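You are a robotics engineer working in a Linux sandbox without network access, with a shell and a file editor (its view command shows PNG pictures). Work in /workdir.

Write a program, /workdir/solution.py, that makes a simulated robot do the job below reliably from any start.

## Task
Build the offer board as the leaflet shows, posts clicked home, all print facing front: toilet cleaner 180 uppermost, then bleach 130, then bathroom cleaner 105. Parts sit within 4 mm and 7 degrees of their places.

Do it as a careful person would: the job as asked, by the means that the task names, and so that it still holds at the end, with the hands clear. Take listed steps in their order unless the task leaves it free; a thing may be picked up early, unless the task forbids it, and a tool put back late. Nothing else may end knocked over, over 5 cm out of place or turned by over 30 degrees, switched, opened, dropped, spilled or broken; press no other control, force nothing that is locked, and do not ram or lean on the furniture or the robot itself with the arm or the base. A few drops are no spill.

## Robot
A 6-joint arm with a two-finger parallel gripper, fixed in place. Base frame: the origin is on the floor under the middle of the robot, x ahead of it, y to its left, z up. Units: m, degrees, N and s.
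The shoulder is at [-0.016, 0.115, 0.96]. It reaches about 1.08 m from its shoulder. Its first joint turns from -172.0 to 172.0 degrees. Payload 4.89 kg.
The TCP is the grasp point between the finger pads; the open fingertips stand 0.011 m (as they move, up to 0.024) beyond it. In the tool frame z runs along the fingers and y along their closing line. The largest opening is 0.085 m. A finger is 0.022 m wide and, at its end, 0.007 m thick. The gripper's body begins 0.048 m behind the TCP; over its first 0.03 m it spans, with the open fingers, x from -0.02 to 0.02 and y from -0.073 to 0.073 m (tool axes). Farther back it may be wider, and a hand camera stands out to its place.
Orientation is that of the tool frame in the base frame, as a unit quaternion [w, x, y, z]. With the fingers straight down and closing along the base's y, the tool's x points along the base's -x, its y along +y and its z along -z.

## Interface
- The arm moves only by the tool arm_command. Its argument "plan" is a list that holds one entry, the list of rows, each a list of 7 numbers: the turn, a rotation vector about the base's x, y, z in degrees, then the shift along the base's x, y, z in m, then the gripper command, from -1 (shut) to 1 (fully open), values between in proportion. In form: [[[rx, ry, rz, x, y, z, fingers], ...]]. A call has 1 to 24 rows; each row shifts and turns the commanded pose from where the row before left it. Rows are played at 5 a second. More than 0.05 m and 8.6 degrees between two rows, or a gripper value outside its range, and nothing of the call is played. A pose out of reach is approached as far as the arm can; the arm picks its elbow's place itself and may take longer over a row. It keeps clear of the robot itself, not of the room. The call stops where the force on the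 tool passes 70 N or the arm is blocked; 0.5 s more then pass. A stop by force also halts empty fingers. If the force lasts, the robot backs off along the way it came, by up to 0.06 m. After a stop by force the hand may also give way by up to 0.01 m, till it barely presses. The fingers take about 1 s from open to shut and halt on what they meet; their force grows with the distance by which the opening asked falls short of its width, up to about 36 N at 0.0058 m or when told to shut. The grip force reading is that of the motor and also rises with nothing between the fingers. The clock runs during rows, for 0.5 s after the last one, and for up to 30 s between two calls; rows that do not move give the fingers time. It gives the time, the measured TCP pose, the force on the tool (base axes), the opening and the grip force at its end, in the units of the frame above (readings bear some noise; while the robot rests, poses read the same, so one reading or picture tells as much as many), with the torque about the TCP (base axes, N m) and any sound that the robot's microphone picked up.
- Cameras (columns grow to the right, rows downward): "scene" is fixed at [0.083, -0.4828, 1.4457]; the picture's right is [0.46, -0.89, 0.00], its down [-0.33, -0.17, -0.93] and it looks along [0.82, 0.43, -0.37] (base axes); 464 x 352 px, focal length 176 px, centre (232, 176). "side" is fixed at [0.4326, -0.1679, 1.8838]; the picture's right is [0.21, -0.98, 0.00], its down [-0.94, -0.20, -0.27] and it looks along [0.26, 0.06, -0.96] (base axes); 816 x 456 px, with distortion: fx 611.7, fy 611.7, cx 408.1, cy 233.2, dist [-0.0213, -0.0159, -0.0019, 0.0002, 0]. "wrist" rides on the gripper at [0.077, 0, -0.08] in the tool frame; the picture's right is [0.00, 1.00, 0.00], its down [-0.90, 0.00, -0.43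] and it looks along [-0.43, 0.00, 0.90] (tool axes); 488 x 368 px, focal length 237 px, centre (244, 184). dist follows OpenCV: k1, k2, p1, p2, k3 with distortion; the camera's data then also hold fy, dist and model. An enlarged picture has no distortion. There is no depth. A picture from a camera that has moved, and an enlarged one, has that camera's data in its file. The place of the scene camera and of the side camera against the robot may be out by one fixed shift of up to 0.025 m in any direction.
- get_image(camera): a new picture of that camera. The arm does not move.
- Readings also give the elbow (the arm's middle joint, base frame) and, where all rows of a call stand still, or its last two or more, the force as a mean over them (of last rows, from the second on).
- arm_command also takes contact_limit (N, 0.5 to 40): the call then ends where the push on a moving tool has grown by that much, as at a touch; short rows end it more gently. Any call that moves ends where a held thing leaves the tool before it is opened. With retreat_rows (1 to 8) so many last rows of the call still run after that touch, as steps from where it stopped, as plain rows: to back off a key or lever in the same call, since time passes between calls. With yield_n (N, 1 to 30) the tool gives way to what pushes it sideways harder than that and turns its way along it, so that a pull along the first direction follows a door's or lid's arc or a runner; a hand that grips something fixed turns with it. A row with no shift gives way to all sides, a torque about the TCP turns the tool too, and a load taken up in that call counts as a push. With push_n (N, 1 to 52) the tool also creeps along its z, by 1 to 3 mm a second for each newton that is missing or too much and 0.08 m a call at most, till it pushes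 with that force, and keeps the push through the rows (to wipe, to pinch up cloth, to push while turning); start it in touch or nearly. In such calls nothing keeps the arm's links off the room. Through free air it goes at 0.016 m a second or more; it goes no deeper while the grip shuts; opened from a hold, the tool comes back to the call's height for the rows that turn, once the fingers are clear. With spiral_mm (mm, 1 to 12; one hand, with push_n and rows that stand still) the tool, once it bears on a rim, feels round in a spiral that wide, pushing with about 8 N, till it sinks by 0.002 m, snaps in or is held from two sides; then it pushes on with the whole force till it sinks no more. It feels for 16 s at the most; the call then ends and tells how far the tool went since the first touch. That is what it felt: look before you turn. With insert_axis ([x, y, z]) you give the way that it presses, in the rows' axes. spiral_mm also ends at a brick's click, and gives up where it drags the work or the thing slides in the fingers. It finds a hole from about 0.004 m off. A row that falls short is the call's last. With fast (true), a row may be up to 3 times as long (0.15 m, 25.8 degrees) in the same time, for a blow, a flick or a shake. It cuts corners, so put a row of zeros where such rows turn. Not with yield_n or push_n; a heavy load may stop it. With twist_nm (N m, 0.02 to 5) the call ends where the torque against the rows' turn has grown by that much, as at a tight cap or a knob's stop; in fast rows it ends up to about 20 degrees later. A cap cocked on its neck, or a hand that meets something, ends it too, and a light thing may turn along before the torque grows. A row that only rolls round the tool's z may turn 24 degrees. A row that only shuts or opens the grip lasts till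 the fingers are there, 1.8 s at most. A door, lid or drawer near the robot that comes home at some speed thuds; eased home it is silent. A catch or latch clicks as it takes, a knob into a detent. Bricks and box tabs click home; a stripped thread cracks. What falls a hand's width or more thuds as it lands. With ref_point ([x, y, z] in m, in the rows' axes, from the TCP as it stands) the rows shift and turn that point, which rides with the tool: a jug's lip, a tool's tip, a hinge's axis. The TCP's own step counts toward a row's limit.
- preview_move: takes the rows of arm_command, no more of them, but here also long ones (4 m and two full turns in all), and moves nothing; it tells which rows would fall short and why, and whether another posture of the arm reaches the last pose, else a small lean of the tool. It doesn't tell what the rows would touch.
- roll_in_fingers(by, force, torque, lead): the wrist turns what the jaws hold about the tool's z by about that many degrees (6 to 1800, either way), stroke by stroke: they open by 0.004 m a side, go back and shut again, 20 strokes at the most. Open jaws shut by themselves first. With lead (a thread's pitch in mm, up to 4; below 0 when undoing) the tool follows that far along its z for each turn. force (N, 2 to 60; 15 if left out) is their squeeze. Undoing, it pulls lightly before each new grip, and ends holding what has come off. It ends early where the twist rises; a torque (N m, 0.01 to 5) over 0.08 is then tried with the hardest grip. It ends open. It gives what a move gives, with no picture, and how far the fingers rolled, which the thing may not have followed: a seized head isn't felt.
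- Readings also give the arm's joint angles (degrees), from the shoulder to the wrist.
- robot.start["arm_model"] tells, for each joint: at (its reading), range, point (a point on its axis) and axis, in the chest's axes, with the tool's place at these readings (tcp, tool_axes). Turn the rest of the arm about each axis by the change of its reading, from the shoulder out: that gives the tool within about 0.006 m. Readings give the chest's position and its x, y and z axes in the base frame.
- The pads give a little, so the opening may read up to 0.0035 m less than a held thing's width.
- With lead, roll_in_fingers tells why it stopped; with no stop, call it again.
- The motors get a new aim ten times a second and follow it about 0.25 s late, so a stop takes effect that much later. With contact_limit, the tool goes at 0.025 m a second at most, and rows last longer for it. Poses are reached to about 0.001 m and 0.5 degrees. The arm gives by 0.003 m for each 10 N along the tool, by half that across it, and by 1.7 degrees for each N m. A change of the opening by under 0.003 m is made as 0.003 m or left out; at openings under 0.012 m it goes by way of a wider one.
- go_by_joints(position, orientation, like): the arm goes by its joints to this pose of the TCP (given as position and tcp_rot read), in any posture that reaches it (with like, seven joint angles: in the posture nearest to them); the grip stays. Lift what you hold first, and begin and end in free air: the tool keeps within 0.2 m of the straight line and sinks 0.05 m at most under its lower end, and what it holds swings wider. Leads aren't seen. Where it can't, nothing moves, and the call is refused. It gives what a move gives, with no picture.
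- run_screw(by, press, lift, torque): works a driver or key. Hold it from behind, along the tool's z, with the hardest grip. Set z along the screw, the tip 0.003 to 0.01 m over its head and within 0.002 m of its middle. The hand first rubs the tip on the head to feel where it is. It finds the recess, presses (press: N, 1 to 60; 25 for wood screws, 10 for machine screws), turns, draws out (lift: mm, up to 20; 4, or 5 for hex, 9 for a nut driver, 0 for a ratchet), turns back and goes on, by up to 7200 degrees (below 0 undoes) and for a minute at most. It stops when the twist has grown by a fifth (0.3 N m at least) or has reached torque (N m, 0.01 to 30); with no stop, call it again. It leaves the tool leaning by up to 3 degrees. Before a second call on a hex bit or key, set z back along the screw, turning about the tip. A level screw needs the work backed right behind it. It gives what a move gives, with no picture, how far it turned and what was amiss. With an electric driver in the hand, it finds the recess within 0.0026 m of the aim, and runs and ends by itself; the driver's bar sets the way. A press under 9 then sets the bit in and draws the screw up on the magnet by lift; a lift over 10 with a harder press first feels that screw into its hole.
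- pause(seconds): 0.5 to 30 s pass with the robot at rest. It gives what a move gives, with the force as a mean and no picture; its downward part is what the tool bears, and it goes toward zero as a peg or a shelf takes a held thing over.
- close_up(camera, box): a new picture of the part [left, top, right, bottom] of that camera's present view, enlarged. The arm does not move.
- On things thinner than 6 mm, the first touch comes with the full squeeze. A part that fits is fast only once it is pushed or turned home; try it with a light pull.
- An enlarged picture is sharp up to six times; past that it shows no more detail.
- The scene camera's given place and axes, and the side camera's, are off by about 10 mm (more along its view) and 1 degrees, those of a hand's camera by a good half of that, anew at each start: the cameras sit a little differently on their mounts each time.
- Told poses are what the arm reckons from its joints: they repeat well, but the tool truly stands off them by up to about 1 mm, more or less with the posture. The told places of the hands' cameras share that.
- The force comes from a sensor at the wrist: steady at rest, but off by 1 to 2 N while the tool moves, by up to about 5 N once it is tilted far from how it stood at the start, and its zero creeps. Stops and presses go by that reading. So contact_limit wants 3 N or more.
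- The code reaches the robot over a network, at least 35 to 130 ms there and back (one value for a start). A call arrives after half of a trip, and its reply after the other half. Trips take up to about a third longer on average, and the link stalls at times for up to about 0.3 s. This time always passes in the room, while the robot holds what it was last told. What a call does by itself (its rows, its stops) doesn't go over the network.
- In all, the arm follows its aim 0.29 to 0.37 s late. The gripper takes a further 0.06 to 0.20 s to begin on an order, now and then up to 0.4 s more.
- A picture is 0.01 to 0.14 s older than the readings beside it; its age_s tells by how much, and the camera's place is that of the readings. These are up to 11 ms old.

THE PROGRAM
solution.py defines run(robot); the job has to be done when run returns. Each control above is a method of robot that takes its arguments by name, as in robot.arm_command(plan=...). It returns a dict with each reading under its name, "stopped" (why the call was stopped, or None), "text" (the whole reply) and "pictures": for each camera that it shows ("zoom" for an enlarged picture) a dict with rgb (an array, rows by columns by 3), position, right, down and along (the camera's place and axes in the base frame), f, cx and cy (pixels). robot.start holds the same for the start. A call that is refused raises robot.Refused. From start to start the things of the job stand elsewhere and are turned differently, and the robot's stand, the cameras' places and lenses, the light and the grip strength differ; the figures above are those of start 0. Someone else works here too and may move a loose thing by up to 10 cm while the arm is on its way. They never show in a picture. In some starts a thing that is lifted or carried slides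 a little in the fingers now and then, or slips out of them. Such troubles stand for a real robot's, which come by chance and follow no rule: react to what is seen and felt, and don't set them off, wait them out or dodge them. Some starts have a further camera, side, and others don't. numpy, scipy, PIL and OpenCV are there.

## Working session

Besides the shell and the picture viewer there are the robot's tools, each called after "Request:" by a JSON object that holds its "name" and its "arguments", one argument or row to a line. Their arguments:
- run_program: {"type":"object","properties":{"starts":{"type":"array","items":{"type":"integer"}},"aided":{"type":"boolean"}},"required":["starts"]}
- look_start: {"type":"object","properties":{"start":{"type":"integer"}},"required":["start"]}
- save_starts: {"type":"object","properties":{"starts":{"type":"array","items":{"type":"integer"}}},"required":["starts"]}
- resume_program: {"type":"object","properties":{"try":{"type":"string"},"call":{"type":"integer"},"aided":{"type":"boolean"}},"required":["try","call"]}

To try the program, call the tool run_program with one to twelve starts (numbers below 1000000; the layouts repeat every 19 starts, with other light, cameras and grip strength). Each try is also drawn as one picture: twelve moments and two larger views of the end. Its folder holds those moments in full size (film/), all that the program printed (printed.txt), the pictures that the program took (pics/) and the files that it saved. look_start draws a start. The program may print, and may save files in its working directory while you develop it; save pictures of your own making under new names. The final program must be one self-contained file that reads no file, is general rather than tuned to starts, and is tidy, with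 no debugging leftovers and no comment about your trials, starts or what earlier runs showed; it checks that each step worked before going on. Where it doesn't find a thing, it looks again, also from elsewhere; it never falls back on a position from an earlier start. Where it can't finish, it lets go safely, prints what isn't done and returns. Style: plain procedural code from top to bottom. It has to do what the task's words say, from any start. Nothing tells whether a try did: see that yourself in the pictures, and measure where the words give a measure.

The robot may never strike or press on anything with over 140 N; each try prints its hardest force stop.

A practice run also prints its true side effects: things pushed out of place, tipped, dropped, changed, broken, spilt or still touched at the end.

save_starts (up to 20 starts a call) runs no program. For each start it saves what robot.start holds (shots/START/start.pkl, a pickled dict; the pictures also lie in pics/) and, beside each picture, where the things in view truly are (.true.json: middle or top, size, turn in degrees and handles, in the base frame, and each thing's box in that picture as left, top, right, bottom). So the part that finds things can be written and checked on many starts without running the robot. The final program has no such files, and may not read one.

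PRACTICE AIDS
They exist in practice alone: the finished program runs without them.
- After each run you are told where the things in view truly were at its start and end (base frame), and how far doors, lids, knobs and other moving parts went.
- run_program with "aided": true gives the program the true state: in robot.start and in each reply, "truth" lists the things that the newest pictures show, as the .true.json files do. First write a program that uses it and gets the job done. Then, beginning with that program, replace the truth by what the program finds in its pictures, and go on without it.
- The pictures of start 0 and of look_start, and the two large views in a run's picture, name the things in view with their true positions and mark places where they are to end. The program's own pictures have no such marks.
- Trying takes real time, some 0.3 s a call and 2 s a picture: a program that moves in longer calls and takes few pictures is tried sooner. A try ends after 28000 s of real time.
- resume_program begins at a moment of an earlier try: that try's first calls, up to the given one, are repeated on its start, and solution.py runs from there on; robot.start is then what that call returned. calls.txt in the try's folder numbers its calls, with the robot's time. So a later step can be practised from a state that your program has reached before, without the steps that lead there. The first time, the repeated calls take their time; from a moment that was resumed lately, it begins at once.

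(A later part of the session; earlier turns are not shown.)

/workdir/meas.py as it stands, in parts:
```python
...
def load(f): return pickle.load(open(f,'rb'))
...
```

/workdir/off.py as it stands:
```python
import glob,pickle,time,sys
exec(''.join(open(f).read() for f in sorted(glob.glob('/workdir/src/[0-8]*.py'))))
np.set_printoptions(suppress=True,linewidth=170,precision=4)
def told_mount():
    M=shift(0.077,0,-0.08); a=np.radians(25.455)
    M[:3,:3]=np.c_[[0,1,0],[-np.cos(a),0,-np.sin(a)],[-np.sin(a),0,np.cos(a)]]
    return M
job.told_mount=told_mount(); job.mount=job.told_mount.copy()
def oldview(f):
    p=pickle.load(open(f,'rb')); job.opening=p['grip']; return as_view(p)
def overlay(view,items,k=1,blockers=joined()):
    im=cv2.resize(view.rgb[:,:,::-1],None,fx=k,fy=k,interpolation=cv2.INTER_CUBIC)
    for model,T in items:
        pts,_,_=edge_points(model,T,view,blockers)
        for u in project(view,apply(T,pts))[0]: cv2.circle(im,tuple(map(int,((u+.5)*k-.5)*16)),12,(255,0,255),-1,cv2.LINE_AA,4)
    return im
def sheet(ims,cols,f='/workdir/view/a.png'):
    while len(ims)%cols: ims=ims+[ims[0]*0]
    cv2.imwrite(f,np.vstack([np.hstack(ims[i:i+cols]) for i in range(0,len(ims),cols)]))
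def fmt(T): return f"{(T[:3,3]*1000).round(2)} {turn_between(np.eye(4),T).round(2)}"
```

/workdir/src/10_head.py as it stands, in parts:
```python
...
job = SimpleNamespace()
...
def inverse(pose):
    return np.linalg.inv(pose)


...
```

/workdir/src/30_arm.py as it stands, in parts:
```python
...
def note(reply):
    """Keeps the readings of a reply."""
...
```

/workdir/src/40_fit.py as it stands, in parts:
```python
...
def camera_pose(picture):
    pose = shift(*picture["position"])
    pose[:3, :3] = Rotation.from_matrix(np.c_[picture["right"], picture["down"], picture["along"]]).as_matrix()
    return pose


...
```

Request:
{"name": "run_program", "arguments": {
  "starts": [19,22,23,26,27,28,30,31,34,35],
  "aided": true
}}

```text
start 19: the program ran to its end; ended at 43 s after 23 calls; force stops 0; side effects: none; picture: runs/008_start19/film.png
truly, at the start (base frame, m): orange offer panel middle [0.672, 0.183, 0.774], turned -90.0 degrees; figure one tile middle [0.645, -0.345, 0.771], turned -90.0 degrees; figure zero tile middle [0.693, -0.403, 0.771], turned -90.0 degrees; figure five tile middle [0.597, -0.461, 0.771], turned -90.0 degrees; blue offer panel middle [0.75, 0.183, 0.774], turned -90.0 degrees; figure one tile middle [0.597, -0.287, 0.771], turned -90.0 degrees; figure three tile middle [0.645, -0.461, 0.771], turned -90.0 degrees; figure zero tile middle [0.693, -0.345, 0.771], turned -90.0 degrees; teal offer panel middle [0.596, 0.237, 0.774], turned -106.0 degrees; figure one tile middle [0.693, -0.461, 0.771], turned -90.0 degrees; figure eight tile middle [0.597, -0.403, 0.771], turned -90.0 degrees; figure zero tile middle [0.645, -0.287, 0.771], turned -90.0 degrees; yellow header panel middle [0.842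, 0.183, 0.777], turned -90.0 degrees; post cap middle [0.85, 0.029, 0.757], turned -41.0 degrees; post cap middle [0.733, -0.365, 0.757], turned -144.0 degrees; red star middle [0.612, -0.102, 0.788], turned -90.0 degrees
truly, at the end (base frame, m): orange offer panel middle [0.672, 0.183, 0.774], turned -90.0 degrees; figure one tile middle [0.645, -0.345, 0.771], turned -90.0 degrees; figure zero tile middle [0.693, -0.403, 0.771], turned -90.0 degrees; figure five tile middle [0.597, -0.461, 0.771], turned -90.0 degrees; blue offer panel middle [0.75, 0.183, 0.774], turned -90.0 degrees; figure one tile middle [0.597, -0.287, 0.771], turned -90.0 degrees; figure three tile middle [0.645, -0.461, 0.771], turned -90.0 degrees; figure zero tile middle [0.693, -0.345, 0.771], turned -90.0 degrees; teal offer panel middle [0.596, 0.237, 0.774], turned -106.0 degrees; figure one tile middle [0.693, -0.461, 0.771], turned -90.0 degrees; figure eight tile middle [0.597, -0.403, 0.771], turned -90.0 degrees; figure zero tile middle [0.645, -0.287, 0.771], turned -90.0 degrees; yellow header panel middle [0.842, 0.183, 0.777], turned -90.0 degrees; post cap middle [0.85, 0.029, 0.757], turned -41.0 degrees; post cap middle [0.733, -0.365, 0.757], turned -144.0 degrees; red star middle [0.612, -0.102, 0.788], turned -90.0 degrees
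[ 76.64  -0.7  -79.05] [-19.94 -19.98  88.28] 237.4 (368, 488, 3) False ['scene', 'wrist', 'side']

start 22: the program crashed; ended at 36 s after 19 calls; force stops 0; side effects: none; picture: runs/008_start22/film.png
truly, at the start (base frame, m): orange offer panel middle [0.528, 0.329, 0.774], turned 77.0 degrees; figure one tile middle [0.495, -0.245, 0.771], turned -90.0 degrees; figure zero tile middle [0.543, -0.303, 0.771], turned -90.0 degrees; figure five tile middle [0.447, -0.361, 0.771], turned -90.0 degrees; blue offer panel middle [0.611, 0.312, 0.774], turned -84.0 degrees; figure one tile middle [0.447, -0.187, 0.771], turned -90.0 degrees; figure three tile middle [0.495, -0.361, 0.771], turned -90.0 degrees; figure zero tile middle [0.543, -0.245, 0.771], turned -90.0 degrees; teal offer panel middle [0.444, 0.283, 0.774], turned -90.0 degrees; figure one tile middle [0.543, -0.361, 0.771], turned -90.0 degrees; figure eight tile middle [0.447, -0.303, 0.771], turned -90.0 degrees; figure zero tile middle [0.495, -0.187, 0.771], turned -90.0 degrees; yellow header panel middle [0.692, 0.283, 0.777], turned -90.0 degrees; post cap middle [0.403, 0.042, 0.754], turned 141.0 degrees; post cap middle [0.691, -0.113, 0.757], turned 53.0 degrees; red star middle [0.462, -0.002, 0.788], turned -90.0 degrees
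truly, at the end (base frame, m): orange offer panel middle [0.528, 0.329, 0.774], turned 77.0 degrees; figure one tile middle [0.495, -0.245, 0.771], turned -90.0 degrees; figure zero tile middle [0.543, -0.303, 0.771], turned -90.0 degrees; figure five tile middle [0.447, -0.361, 0.771], turned -90.0 degrees; blue offer panel middle [0.611, 0.312, 0.774], turned -84.0 degrees; figure one tile middle [0.447, -0.187, 0.771], turned -90.0 degrees; figure three tile middle [0.495, -0.361, 0.771], turned -90.0 degrees; figure zero tile middle [0.543, -0.245, 0.771], turned -90.0 degrees; teal offer panel middle [0.444, 0.283, 0.774], turned -90.0 degrees; figure one tile middle [0.543, -0.361, 0.771], turned -90.0 degrees; figure eight tile middle [0.447, -0.303, 0.771], turned -90.0 degrees; figure zero tile middle [0.495, -0.187, 0.771], turned -90.0 degrees; yellow header panel middle [0.692, 0.283, 0.777], turned -90.0 degrees; post cap middle [0.403, 0.042, 0.754], turned 141.0 degrees; post cap middle [0.691, -0.113, 0.757], turned 53.0 degrees; red star middle [0.462, -0.002, 0.788], turned -90.0 degrees
far s 4
Traceback (most recent call last):
  File "solution.py", line 560, in run
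    travel(T); V[f's{i}']=snap(c+np.array([[-0.2,0,0],[0.2,0,0]]),0.0)
    ~~~~~~^^^
  File "solution.py", line 379, in travel
    raise Setback("there is no free way for the arm")
<run_path>.Setback: there is no free way for the arm

start 23: the program ran to its end; ended at 42 s after 23 calls; force stops 0; side effects: none; picture: runs/008_start23/film.png
truly, at the start (base frame, m): orange offer panel middle [0.722, 0.283, 0.774], turned -90.0 degrees; figure one tile middle [0.695, -0.245, 0.771], turned -90.0 degrees; figure zero tile middle [0.743, -0.303, 0.771], turned -90.0 degrees; figure five tile middle [0.647, -0.361, 0.771], turned -90.0 degrees; blue offer panel middle [0.797, 0.363, 0.774], turned 96.0 degrees; figure one tile middle [0.647, -0.187, 0.771], turned -90.0 degrees; figure three tile middle [0.695, -0.361, 0.771], turned -90.0 degrees; figure zero tile middle [0.743, -0.245, 0.771], turned -90.0 degrees; teal offer panel middle [0.644, 0.283, 0.774], turned -90.0 degrees; figure one tile middle [0.743, -0.361, 0.771], turned -90.0 degrees; figure eight tile middle [0.647, -0.303, 0.771], turned -90.0 degrees; figure zero tile middle [0.695, -0.187, 0.771], turned -90.0 degrees; yellow header panel middle [0.892, 0.283, 0.777], turned -90.0 degrees; post cap middle [0.944, 0.139, 0.753], turned 83.0 degrees; post cap middle [0.925, -0.069, 0.757], turned -124.0 degrees; red star middle [0.662, -0.002, 0.788], turned -90.0 degrees
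truly, at the end (base frame, m): orange offer panel middle [0.722, 0.283, 0.774], turned -90.0 degrees; figure one tile middle [0.695, -0.245, 0.771], turned -90.0 degrees; figure zero tile middle [0.743, -0.303, 0.771], turned -90.0 degrees; figure five tile middle [0.647, -0.361, 0.771], turned -90.0 degrees; blue offer panel middle [0.797, 0.363, 0.774], turned 96.0 degrees; figure one tile middle [0.647, -0.187, 0.771], turned -90.0 degrees; figure three tile middle [0.695, -0.361, 0.771], turned -90.0 degrees; figure zero tile middle [0.743, -0.245, 0.771], turned -90.0 degrees; teal offer panel middle [0.644, 0.283, 0.774], turned -90.0 degrees; figure one tile middle [0.743, -0.361, 0.771], turned -90.0 degrees; figure eight tile middle [0.647, -0.303, 0.771], turned -90.0 degrees; figure zero tile middle [0.695, -0.187, 0.771], turned -90.0 degrees; yellow header panel middle [0.892, 0.283, 0.777], turned -90.0 degrees; post cap middle [0.944, 0.139, 0.753], turned 83.0 degrees; post cap middle [0.925, -0.069, 0.757], turned -124.0 degrees; red star middle [0.662, -0.002, 0.788], turned -90.0 degrees
[ 76.8  -0.5 -79.1] [-19.9  -20.04  88.39] 237.4 (368, 488, 3) False ['scene', 'wrist', 'side']

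start 26: the program crashed; ended at 35 s after 19 calls; force stops 0; side effects: none; picture: runs/008_start26/film.png
truly, at the start (base frame, m): orange offer panel middle [0.522, 0.333, 0.774], turned -90.0 degrees; figure one tile middle [0.495, -0.195, 0.771], turned -90.0 degrees; figure zero tile middle [0.543, -0.253, 0.771], turned -90.0 degrees; figure five tile middle [0.447, -0.311, 0.771], turned -90.0 degrees; blue offer panel middle [0.625, 0.35, 0.774], turned -108.0 degrees; figure one tile middle [0.447, -0.137, 0.771], turned -90.0 degrees; figure three tile middle [0.495, -0.311, 0.771], turned -90.0 degrees; figure zero tile middle [0.543, -0.195, 0.771], turned -90.0 degrees; teal offer panel middle [0.434, 0.368, 0.774], turned 81.0 degrees; figure one tile middle [0.543, -0.311, 0.771], turned -90.0 degrees; figure eight tile middle [0.447, -0.253, 0.771], turned -90.0 degrees; figure zero tile middle [0.495, -0.137, 0.771], turned -90.0 degrees; yellow header panel middle [0.692, 0.333, 0.777], turned -90.0 degrees; post cap middle [0.423, 0.208, 0.757], turned 117.0 degrees; post cap middle [0.392, -0.075, 0.752], turned -88.0 degrees; red star middle [0.462, 0.048, 0.788], turned -90.0 degrees
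truly, at the end (base frame, m): orange offer panel middle [0.522, 0.333, 0.774], turned -90.0 degrees; figure one tile middle [0.495, -0.195, 0.771], turned -90.0 degrees; figure zero tile middle [0.543, -0.253, 0.771], turned -90.0 degrees; figure five tile middle [0.447, -0.311, 0.771], turned -90.0 degrees; blue offer panel middle [0.625, 0.35, 0.774], turned -108.0 degrees; figure one tile middle [0.447, -0.137, 0.771], turned -90.0 degrees; figure three tile middle [0.495, -0.311, 0.771], turned -90.0 degrees; figure zero tile middle [0.543, -0.195, 0.771], turned -90.0 degrees; teal offer panel middle [0.434, 0.368, 0.774], turned 81.0 degrees; figure one tile middle [0.543, -0.311, 0.771], turned -90.0 degrees; figure eight tile middle [0.447, -0.253, 0.771], turned -90.0 degrees; figure zero tile middle [0.495, -0.137, 0.771], turned -90.0 degrees; yellow header panel middle [0.692, 0.333, 0.777], turned -90.0 degrees; post cap middle [0.423, 0.208, 0.757], turned 117.0 degrees; post cap middle [0.392, -0.075, 0.752], turned -88.0 degrees; red star middle [0.462, 0.048, 0.788], turned -90.0 degrees
far s 4
Traceback (most recent call last):
  File "solution.py", line 560, in run
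    travel(T); V[f's{i}']=snap(c+np.array([[-0.2,0,0],[0.2,0,0]]),0.0)
    ~~~~~~^^^
  File "solution.py", line 379, in travel
    raise Setback("there is no free way for the arm")
<run_path>.Setback: there is no free way for the arm

start 27: the program ran to its end; ended at 46 s after 23 calls; force stops 0; side effects: none; picture: runs/008_start27/film.png
truly, at the start (base frame, m): orange offer panel middle [0.501, 0.149, 0.774], turned 95.0 degrees; figure one tile middle [0.495, -0.345, 0.771], turned -90.0 degrees; figure zero tile middle [0.543, -0.403, 0.771], turned -90.0 degrees; figure five tile middle [0.447, -0.461, 0.771], turned -90.0 degrees; blue offer panel middle [0.607, 0.156, 0.774], turned 114.0 degrees; figure one tile middle [0.447, -0.287, 0.771], turned -90.0 degrees; figure three tile middle [0.495, -0.461, 0.771], turned -90.0 degrees; figure zero tile middle [0.543, -0.345, 0.771], turned -90.0 degrees; teal offer panel middle [0.431, 0.14, 0.774], turned -89.0 degrees; figure one tile middle [0.543, -0.461, 0.771], turned -90.0 degrees; figure eight tile middle [0.447, -0.403, 0.771], turned -90.0 degrees; figure zero tile middle [0.495, -0.287, 0.771], turned -90.0 degrees; yellow header panel middle [0.692, 0.183, 0.777], turned -90.0 degrees; post cap middle [0.423, -0.03, 0.757], turned 75.0 degrees; post cap middle [0.505, -0.231, 0.757], turned -41.0 degrees; red star middle [0.462, -0.102, 0.788], turned -90.0 degrees
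truly, at the end (base frame, m): orange offer panel middle [0.501, 0.149, 0.774], turned 95.0 degrees; figure one tile middle [0.495, -0.345, 0.771], turned -90.0 degrees; figure zero tile middle [0.543, -0.403, 0.771], turned -90.0 degrees; figure five tile middle [0.447, -0.461, 0.771], turned -90.0 degrees; blue offer panel middle [0.607, 0.156, 0.774], turned 114.0 degrees; figure one tile middle [0.447, -0.287, 0.771], turned -90.0 degrees; figure three tile middle [0.495, -0.461, 0.771], turned -90.0 degrees; figure zero tile middle [0.543, -0.345, 0.771], turned -90.0 degrees; teal offer panel middle [0.431, 0.14, 0.774], turned -89.0 degrees; figure one tile middle [0.543, -0.461, 0.771], turned -90.0 degrees; figure eight tile middle [0.447, -0.403, 0.771], turned -90.0 degrees; figure zero tile middle [0.495, -0.287, 0.771], turned -90.0 degrees; yellow header panel middle [0.692, 0.183, 0.777], turned -90.0 degrees; post cap middle [0.423, -0.03, 0.757], turned 75.0 degrees; post cap middle [0.505, -0.231, 0.757], turned -41.0 degrees; red star middle [0.462, -0.102, 0.788], turned -90.0 degrees
far s 4
[ 77.54   0.3  -79.06] [-19.98 -20.    88.24] 237.4 (368, 488, 3) False ['scene', 'wrist', 'side']

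start 28: the program ran to its end; ended at 41 s after 23 calls; force stops 0; side effects: none; picture: runs/008_start28/film.png
truly, at the start (base frame, m): orange offer panel middle [0.667, 0.155, 0.774], turned 95.0 degrees; figure one tile middle [0.645, -0.395, 0.771], turned -90.0 degrees; figure zero tile middle [0.693, -0.453, 0.771], turned -90.0 degrees; figure five tile middle [0.597, -0.511, 0.771], turned -90.0 degrees; blue offer panel middle [0.761, 0.191, 0.774], turned 97.0 degrees; figure one tile middle [0.597, -0.337, 0.771], turned -90.0 degrees; figure three tile middle [0.645, -0.511, 0.771], turned -90.0 degrees; figure zero tile middle [0.693, -0.395, 0.771], turned -90.0 degrees; teal offer panel middle [0.551, 0.095, 0.772], turned -78.0 degrees; figure one tile middle [0.693, -0.511, 0.771], turned -90.0 degrees; figure eight tile middle [0.597, -0.453, 0.771], turned -90.0 degrees; figure zero tile middle [0.645, -0.337, 0.771], turned -90.0 degrees; yellow header panel middle [0.842, 0.133, 0.777], turned -90.0 degrees; post cap middle [0.867, -0.119, 0.757], turned -119.0 degrees; post cap middle [0.657, -0.251, 0.757], turned 178.0 degrees; red star middle [0.612, -0.152, 0.788], turned -90.0 degrees
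truly, at the end (base frame, m): orange offer panel middle [0.667, 0.155, 0.774], turned 95.0 degrees; figure one tile middle [0.645, -0.395, 0.771], turned -90.0 degrees; figure zero tile middle [0.693, -0.453, 0.771], turned -90.0 degrees; figure five tile middle [0.597, -0.511, 0.771], turned -90.0 degrees; blue offer panel middle [0.761, 0.191, 0.774], turned 97.0 degrees; figure one tile middle [0.597, -0.337, 0.771], turned -90.0 degrees; figure three tile middle [0.645, -0.511, 0.771], turned -90.0 degrees; figure zero tile middle [0.693, -0.395, 0.771], turned -90.0 degrees; teal offer panel middle [0.551, 0.095, 0.772], turned -78.0 degrees; figure one tile middle [0.693, -0.511, 0.771], turned -90.0 degrees; figure eight tile middle [0.597, -0.453, 0.771], turned -90.0 degrees; figure zero tile middle [0.645, -0.337, 0.771], turned -90.0 degrees; yellow header panel middle [0.842, 0.133, 0.777], turned -90.0 degrees; post cap middle [0.867, -0.119, 0.757], turned -119.0 degrees; post cap middle [0.657, -0.251, 0.757], turned 178.0 degrees; red star middle [0.612, -0.152, 0.788], turned -90.0 degrees
[ 77.   -0.5 -78.9] [-20.02 -20.05  88.35] 237.4 (368, 488, 3) False ['scene', 'wrist', 'side']

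start 30: the program ran to its end; ended at 47 s after 24 calls; force stops 0; side effects: none; picture: runs/008_start30/film.png
truly, at the start (base frame, m): orange offer panel middle [0.556, 0.361, 0.774], turned -83.0 degrees; figure one tile middle [0.545, -0.245, 0.771], turned -90.0 degrees; figure zero tile middle [0.593, -0.303, 0.771], turned -90.0 degrees; figure five tile middle [0.497, -0.361, 0.771], turned -90.0 degrees; blue offer panel middle [0.65, 0.283, 0.774], turned -90.0 degrees; figure one tile middle [0.497, -0.187, 0.771], turned -90.0 degrees; figure three tile middle [0.545, -0.361, 0.771], turned -90.0 degrees; figure zero tile middle [0.593, -0.245, 0.771], turned -90.0 degrees; teal offer panel middle [0.426, 0.23, 0.755], turned 90.0 degrees; figure one tile middle [0.593, -0.361, 0.771], turned -90.0 degrees; figure eight tile middle [0.497, -0.303, 0.771], turned -90.0 degrees; figure zero tile middle [0.545, -0.187, 0.771], turned -90.0 degrees; yellow header panel middle [0.742, 0.283, 0.777], turned -90.0 degrees; post cap middle [0.557, 0.052, 0.757], turned -114.0 degrees; post cap middle [0.762, -0.098, 0.757], turned -159.0 degrees; red star middle [0.512, -0.002, 0.788], turned -90.0 degrees
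truly, at the end (base frame, m): orange offer panel middle [0.556, 0.361, 0.774], turned -83.0 degrees; figure one tile middle [0.545, -0.245, 0.771], turned -90.0 degrees; figure zero tile middle [0.593, -0.303, 0.771], turned -90.0 degrees; figure five tile middle [0.497, -0.361, 0.771], turned -90.0 degrees; blue offer panel middle [0.65, 0.283, 0.774], turned -90.0 degrees; figure three tile middle [0.545, -0.361, 0.771], turned -90.0 degrees; figure zero tile middle [0.593, -0.245, 0.771], turned -90.0 degrees; teal offer panel middle [0.426, 0.23, 0.755], turned 90.0 degrees; figure one tile middle [0.593, -0.361, 0.771], turned -90.0 degrees; figure eight tile middle [0.497, -0.303, 0.771], turned -90.0 degrees; yellow header panel middle [0.742, 0.283, 0.777], turned -90.0 degrees; post cap middle [0.557, 0.052, 0.757], turned -114.0 degrees; post cap middle [0.762, -0.098, 0.757], turned -159.0 degrees; red star middle [0.512, -0.002, 0.788], turned -90.0 degrees; sign post middle [0.722, -0.227, 0.859], turned -90.0 degrees; sign post middle [0.722, -0.322, 0.859], turned -90.0 degrees
far s 4
[ 75.9   0.3 -78.6] [-20.06 -19.99  88.44] 237.4 (368, 488, 3) False ['scene', 'wrist', 'side']

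start 31: the program ran to its end; ended at 43 s after 23 calls; force stops 0; side effects: none; picture: runs/008_start31/film.png
truly, at the start (base frame, m): orange offer panel middle [0.672, 0.233, 0.774], turned -90.0 degrees; figure one tile middle [0.645, -0.295, 0.771], turned -90.0 degrees; figure zero tile middle [0.693, -0.353, 0.771], turned -90.0 degrees; figure five tile middle [0.597, -0.411, 0.771], turned -90.0 degrees; blue offer panel middle [0.753, 0.31, 0.774], turned -96.0 degrees; figure one tile middle [0.597, -0.237, 0.771], turned -90.0 degrees; figure three tile middle [0.645, -0.411, 0.771], turned -90.0 degrees; figure zero tile middle [0.693, -0.295, 0.771], turned -90.0 degrees; teal offer panel middle [0.595, 0.283, 0.774], turned 79.0 degrees; figure one tile middle [0.693, -0.411, 0.771], turned -90.0 degrees; figure eight tile middle [0.597, -0.353, 0.771], turned -90.0 degrees; figure zero tile middle [0.645, -0.237, 0.771], turned -90.0 degrees; yellow header panel middle [0.842, 0.233, 0.777], turned -90.0 degrees; post cap middle [0.865, -0.01, 0.757], turned -26.0 degrees; post cap middle [0.888, -0.11, 0.755], turned -180.0 degrees; red star middle [0.612, -0.052, 0.788], turned -90.0 degrees
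truly, at the end (base frame, m): orange offer panel middle [0.672, 0.233, 0.774], turned -90.0 degrees; figure one tile middle [0.645, -0.295, 0.771], turned -90.0 degrees; figure zero tile middle [0.693, -0.353, 0.771], turned -90.0 degrees; figure five tile middle [0.597, -0.411, 0.771], turned -90.0 degrees; blue offer panel middle [0.753, 0.31, 0.774], turned -96.0 degrees; figure one tile middle [0.597, -0.237, 0.771], turned -90.0 degrees; figure three tile middle [0.645, -0.411, 0.771], turned -90.0 degrees; figure zero tile middle [0.693, -0.295, 0.771], turned -90.0 degrees; teal offer panel middle [0.595, 0.283, 0.774], turned 79.0 degrees; figure one tile middle [0.693, -0.411, 0.771], turned -90.0 degrees; figure eight tile middle [0.597, -0.353, 0.771], turned -90.0 degrees; figure zero tile middle [0.645, -0.237, 0.771], turned -90.0 degrees; yellow header panel middle [0.842, 0.233, 0.777], turned -90.0 degrees; post cap middle [0.865, -0.01, 0.757], turned -26.0 degrees; post cap middle [0.888, -0.11, 0.755], turned -180.0 degrees; red star middle [0.612, -0.052, 0.788], turned -90.0 degrees
[ 76.3   0.3 -78.8] [-19.93 -20.06  88.34] 237.4 (368, 488, 3) False ['scene', 'wrist', 'side']

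start 34: the program ran to its end; ended at 43 s after 23 calls; force stops 0; side effects: none; picture: runs/008_start34/film.png
truly, at the start (base frame, m): orange offer panel middle [0.584, 0.214, 0.774], turned -85.0 degrees; figure one tile middle [0.545, -0.345, 0.771], turned -90.0 degrees; figure zero tile middle [0.593, -0.403, 0.771], turned -90.0 degrees; figure five tile middle [0.497, -0.461, 0.771], turned -90.0 degrees; blue offer panel middle [0.65, 0.183, 0.774], turned -90.0 degrees; figure one tile middle [0.497, -0.287, 0.771], turned -90.0 degrees; figure three tile middle [0.545, -0.461, 0.771], turned -90.0 degrees; figure zero tile middle [0.593, -0.345, 0.771], turned -90.0 degrees; teal offer panel middle [0.437, 0.237, 0.765], turned -91.0 degrees; figure one tile middle [0.593, -0.461, 0.771], turned -90.0 degrees; figure eight tile middle [0.497, -0.403, 0.771], turned -90.0 degrees; figure zero tile middle [0.545, -0.287, 0.771], turned -90.0 degrees; yellow header panel middle [0.71, 0.184, 0.759], turned 89.0 degrees; post cap middle [0.537, 0.004, 0.757], turned -14.0 degrees; post cap middle [0.471, -0.165, 0.757], turned -59.0 degrees; red star middle [0.512, -0.102, 0.788], turned -90.0 degrees
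truly, at the end (base frame, m): orange offer panel middle [0.584, 0.214, 0.774], turned -85.0 degrees; figure one tile middle [0.545, -0.345, 0.771], turned -90.0 degrees; figure zero tile middle [0.593, -0.403, 0.771], turned -90.0 degrees; figure five tile middle [0.497, -0.461, 0.771], turned -90.0 degrees; blue offer panel middle [0.65, 0.183, 0.774], turned -90.0 degrees; figure one tile middle [0.497, -0.287, 0.771], turned -90.0 degrees; figure three tile middle [0.545, -0.461, 0.771], turned -90.0 degrees; figure zero tile middle [0.593, -0.345, 0.771], turned -90.0 degrees; teal offer panel middle [0.437, 0.237, 0.765], turned -91.0 degrees; figure one tile middle [0.593, -0.461, 0.771], turned -90.0 degrees; figure eight tile middle [0.497, -0.403, 0.771], turned -90.0 degrees; figure zero tile middle [0.545, -0.287, 0.771], turned -90.0 degrees; yellow header panel middle [0.71, 0.184, 0.759], turned 89.0 degrees; post cap middle [0.537, 0.004, 0.757], turned -14.0 degrees; post cap middle [0.471, -0.165, 0.757], turned -59.0 degrees; red star middle [0.512, -0.102, 0.788], turned -90.0 degrees
[ 77.3    0.65 -78.8 ] [-20.03 -19.95  88.42] 237.4 (368, 488, 3) False ['scene', 'wrist', 'side']

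start 35: the program ran to its end; ended at 47 s after 24 calls; force stops 0; side effects: none; picture: runs/008_start35/film.png
truly, at the start (base frame, m): orange offer panel middle [0.718, 0.347, 0.774], turned 76.0 degrees; figure one tile middle [0.695, -0.195, 0.771], turned -90.0 degrees; figure zero tile middle [0.743, -0.253, 0.771], turned -90.0 degrees; figure five tile middle [0.647, -0.311, 0.771], turned -90.0 degrees; blue offer panel middle [0.85, 0.358, 0.774], turned 93.0 degrees; figure one tile middle [0.647, -0.137, 0.771], turned -90.0 degrees; figure three tile middle [0.695, -0.311, 0.771], turned -90.0 degrees; figure zero tile middle [0.743, -0.195, 0.771], turned -90.0 degrees; teal offer panel middle [0.644, 0.333, 0.774], turned -90.0 degrees; figure one tile middle [0.743, -0.311, 0.771], turned -90.0 degrees; figure eight tile middle [0.647, -0.253, 0.771], turned -90.0 degrees; figure zero tile middle [0.695, -0.137, 0.771], turned -90.0 degrees; yellow header panel middle [0.892, 0.333, 0.777], turned -90.0 degrees; post cap middle [0.599, 0.039, 0.753], turned 105.0 degrees; post cap middle [0.813, -0.197, 0.757], turned -136.0 degrees; red star middle [0.662, 0.048, 0.788], turned -90.0 degrees
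truly, at the end (base frame, m): orange offer panel middle [0.718, 0.347, 0.774], turned 76.0 degrees; figure one tile middle [0.695, -0.195, 0.771], turned -90.0 degrees; figure zero tile middle [0.743, -0.253, 0.771], turned -90.0 degrees; figure five tile middle [0.647, -0.311, 0.771], turned -90.0 degrees; blue offer panel middle [0.85, 0.358, 0.774], turned 93.0 degrees; figure one tile middle [0.647, -0.137, 0.771], turned -90.0 degrees; figure three tile middle [0.695, -0.311, 0.771], turned -90.0 degrees; figure zero tile middle [0.743, -0.195, 0.771], turned -90.0 degrees; teal offer panel middle [0.644, 0.333, 0.774], turned -90.0 degrees; figure one tile middle [0.743, -0.311, 0.771], turned -90.0 degrees; figure eight tile middle [0.647, -0.253, 0.771], turned -90.0 degrees; figure zero tile middle [0.695, -0.137, 0.771], turned -90.0 degrees; yellow header panel middle [0.892, 0.333, 0.777], turned -90.0 degrees; post cap middle [0.599, 0.039, 0.753], turned 105.0 degrees; post cap middle [0.813, -0.197, 0.757], turned -136.0 degrees; red star middle [0.662, 0.048, 0.788], turned -90.0 degrees
[ 77.3    0.25 -78.9 ] [-19.86 -20.01  88.29] 237.4 (368, 488, 3) False ['scene', 'wrist', 'side']
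```

```bash
cd /workdir; cat > /tmp/t.py <<'E'
exec(open('/workdir/off.py').read())
for f in sorted(glob.glob('runs/004_start0/b*_full.pkl'))+sorted(glob.glob('runs/006_start0/[pst]*_full.pkl')):
    p=pickle.load(open(f,'rb')); note(dict(tcp_rot=p['quat'],position=p['tcp'],force=[0,0,0],grip_width=0))
    print(f[-12:],fmt(inverse(job.tool)@camera_pose(p)))
ims=[]
for s in (19,23,30,34):
    D=pickle.load(open(f'runs/008_start{s}/data.pkl','rb'))
    ims+=[D['V'][k].rgb[:,:,::-1] for k in ('over','s0','s2','s3')]
sheet(ims,4)
E
python3 /tmp/t.py
```

```text
/b0_full.pkl [ 77.8  -0.1 -78.6] [-19.93 -19.97  88.32]
/b1_full.pkl [ 77.39  -0.11 -78.54] [-20.   -19.93  88.28]
/b2_full.pkl [ 78.1    0.   -79.15] [-20.   -19.94  88.35]
/b3_full.pkl [ 77.21  -0.73 -78.99] [-20.06 -20.08  88.34]
/b4_full.pkl [ 76.71  -0.82 -78.86] [-19.92 -20.03  88.29]
/b5_full.pkl [ 77.79  -0.64 -78.77] [-19.98 -20.08  88.4 ]
/b6_full.pkl [ 77.35   0.67 -79.04] [-20.01 -19.99  88.37]
/b7_full.pkl [ 76.89   1.   -79.01] [-19.99 -19.86  88.38]
/b8_full.pkl [ 76.57   0.79 -78.63] [-19.95 -20.02  88.27]
/p1_full.pkl [ 77.84   0.26 -78.69] [-19.96 -19.97  88.34]
/p2_full.pkl [ 77.68  -0.29 -78.86] [-19.94 -19.94  88.27]
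/s0_full.pkl [ 78.1   -0.1  -79.61] [-20.   -19.89  88.28]
/s1_full.pkl [ 77.13  -0.95 -78.78] [-20.02 -19.94  88.27]
/s2_full.pkl [ 77.12   0.13 -78.36] [-19.96 -20.07  88.37]
/t0_full.pkl [ 77.8    0.29 -78.83] [-20.04 -20.04  88.24]
/t1_full.pkl [ 77.08  -0.68 -78.82] [-20.04 -20.08  88.34]
/t2_full.pkl [ 77.11   0.38 -78.81] [-19.88 -19.97  88.36]
```

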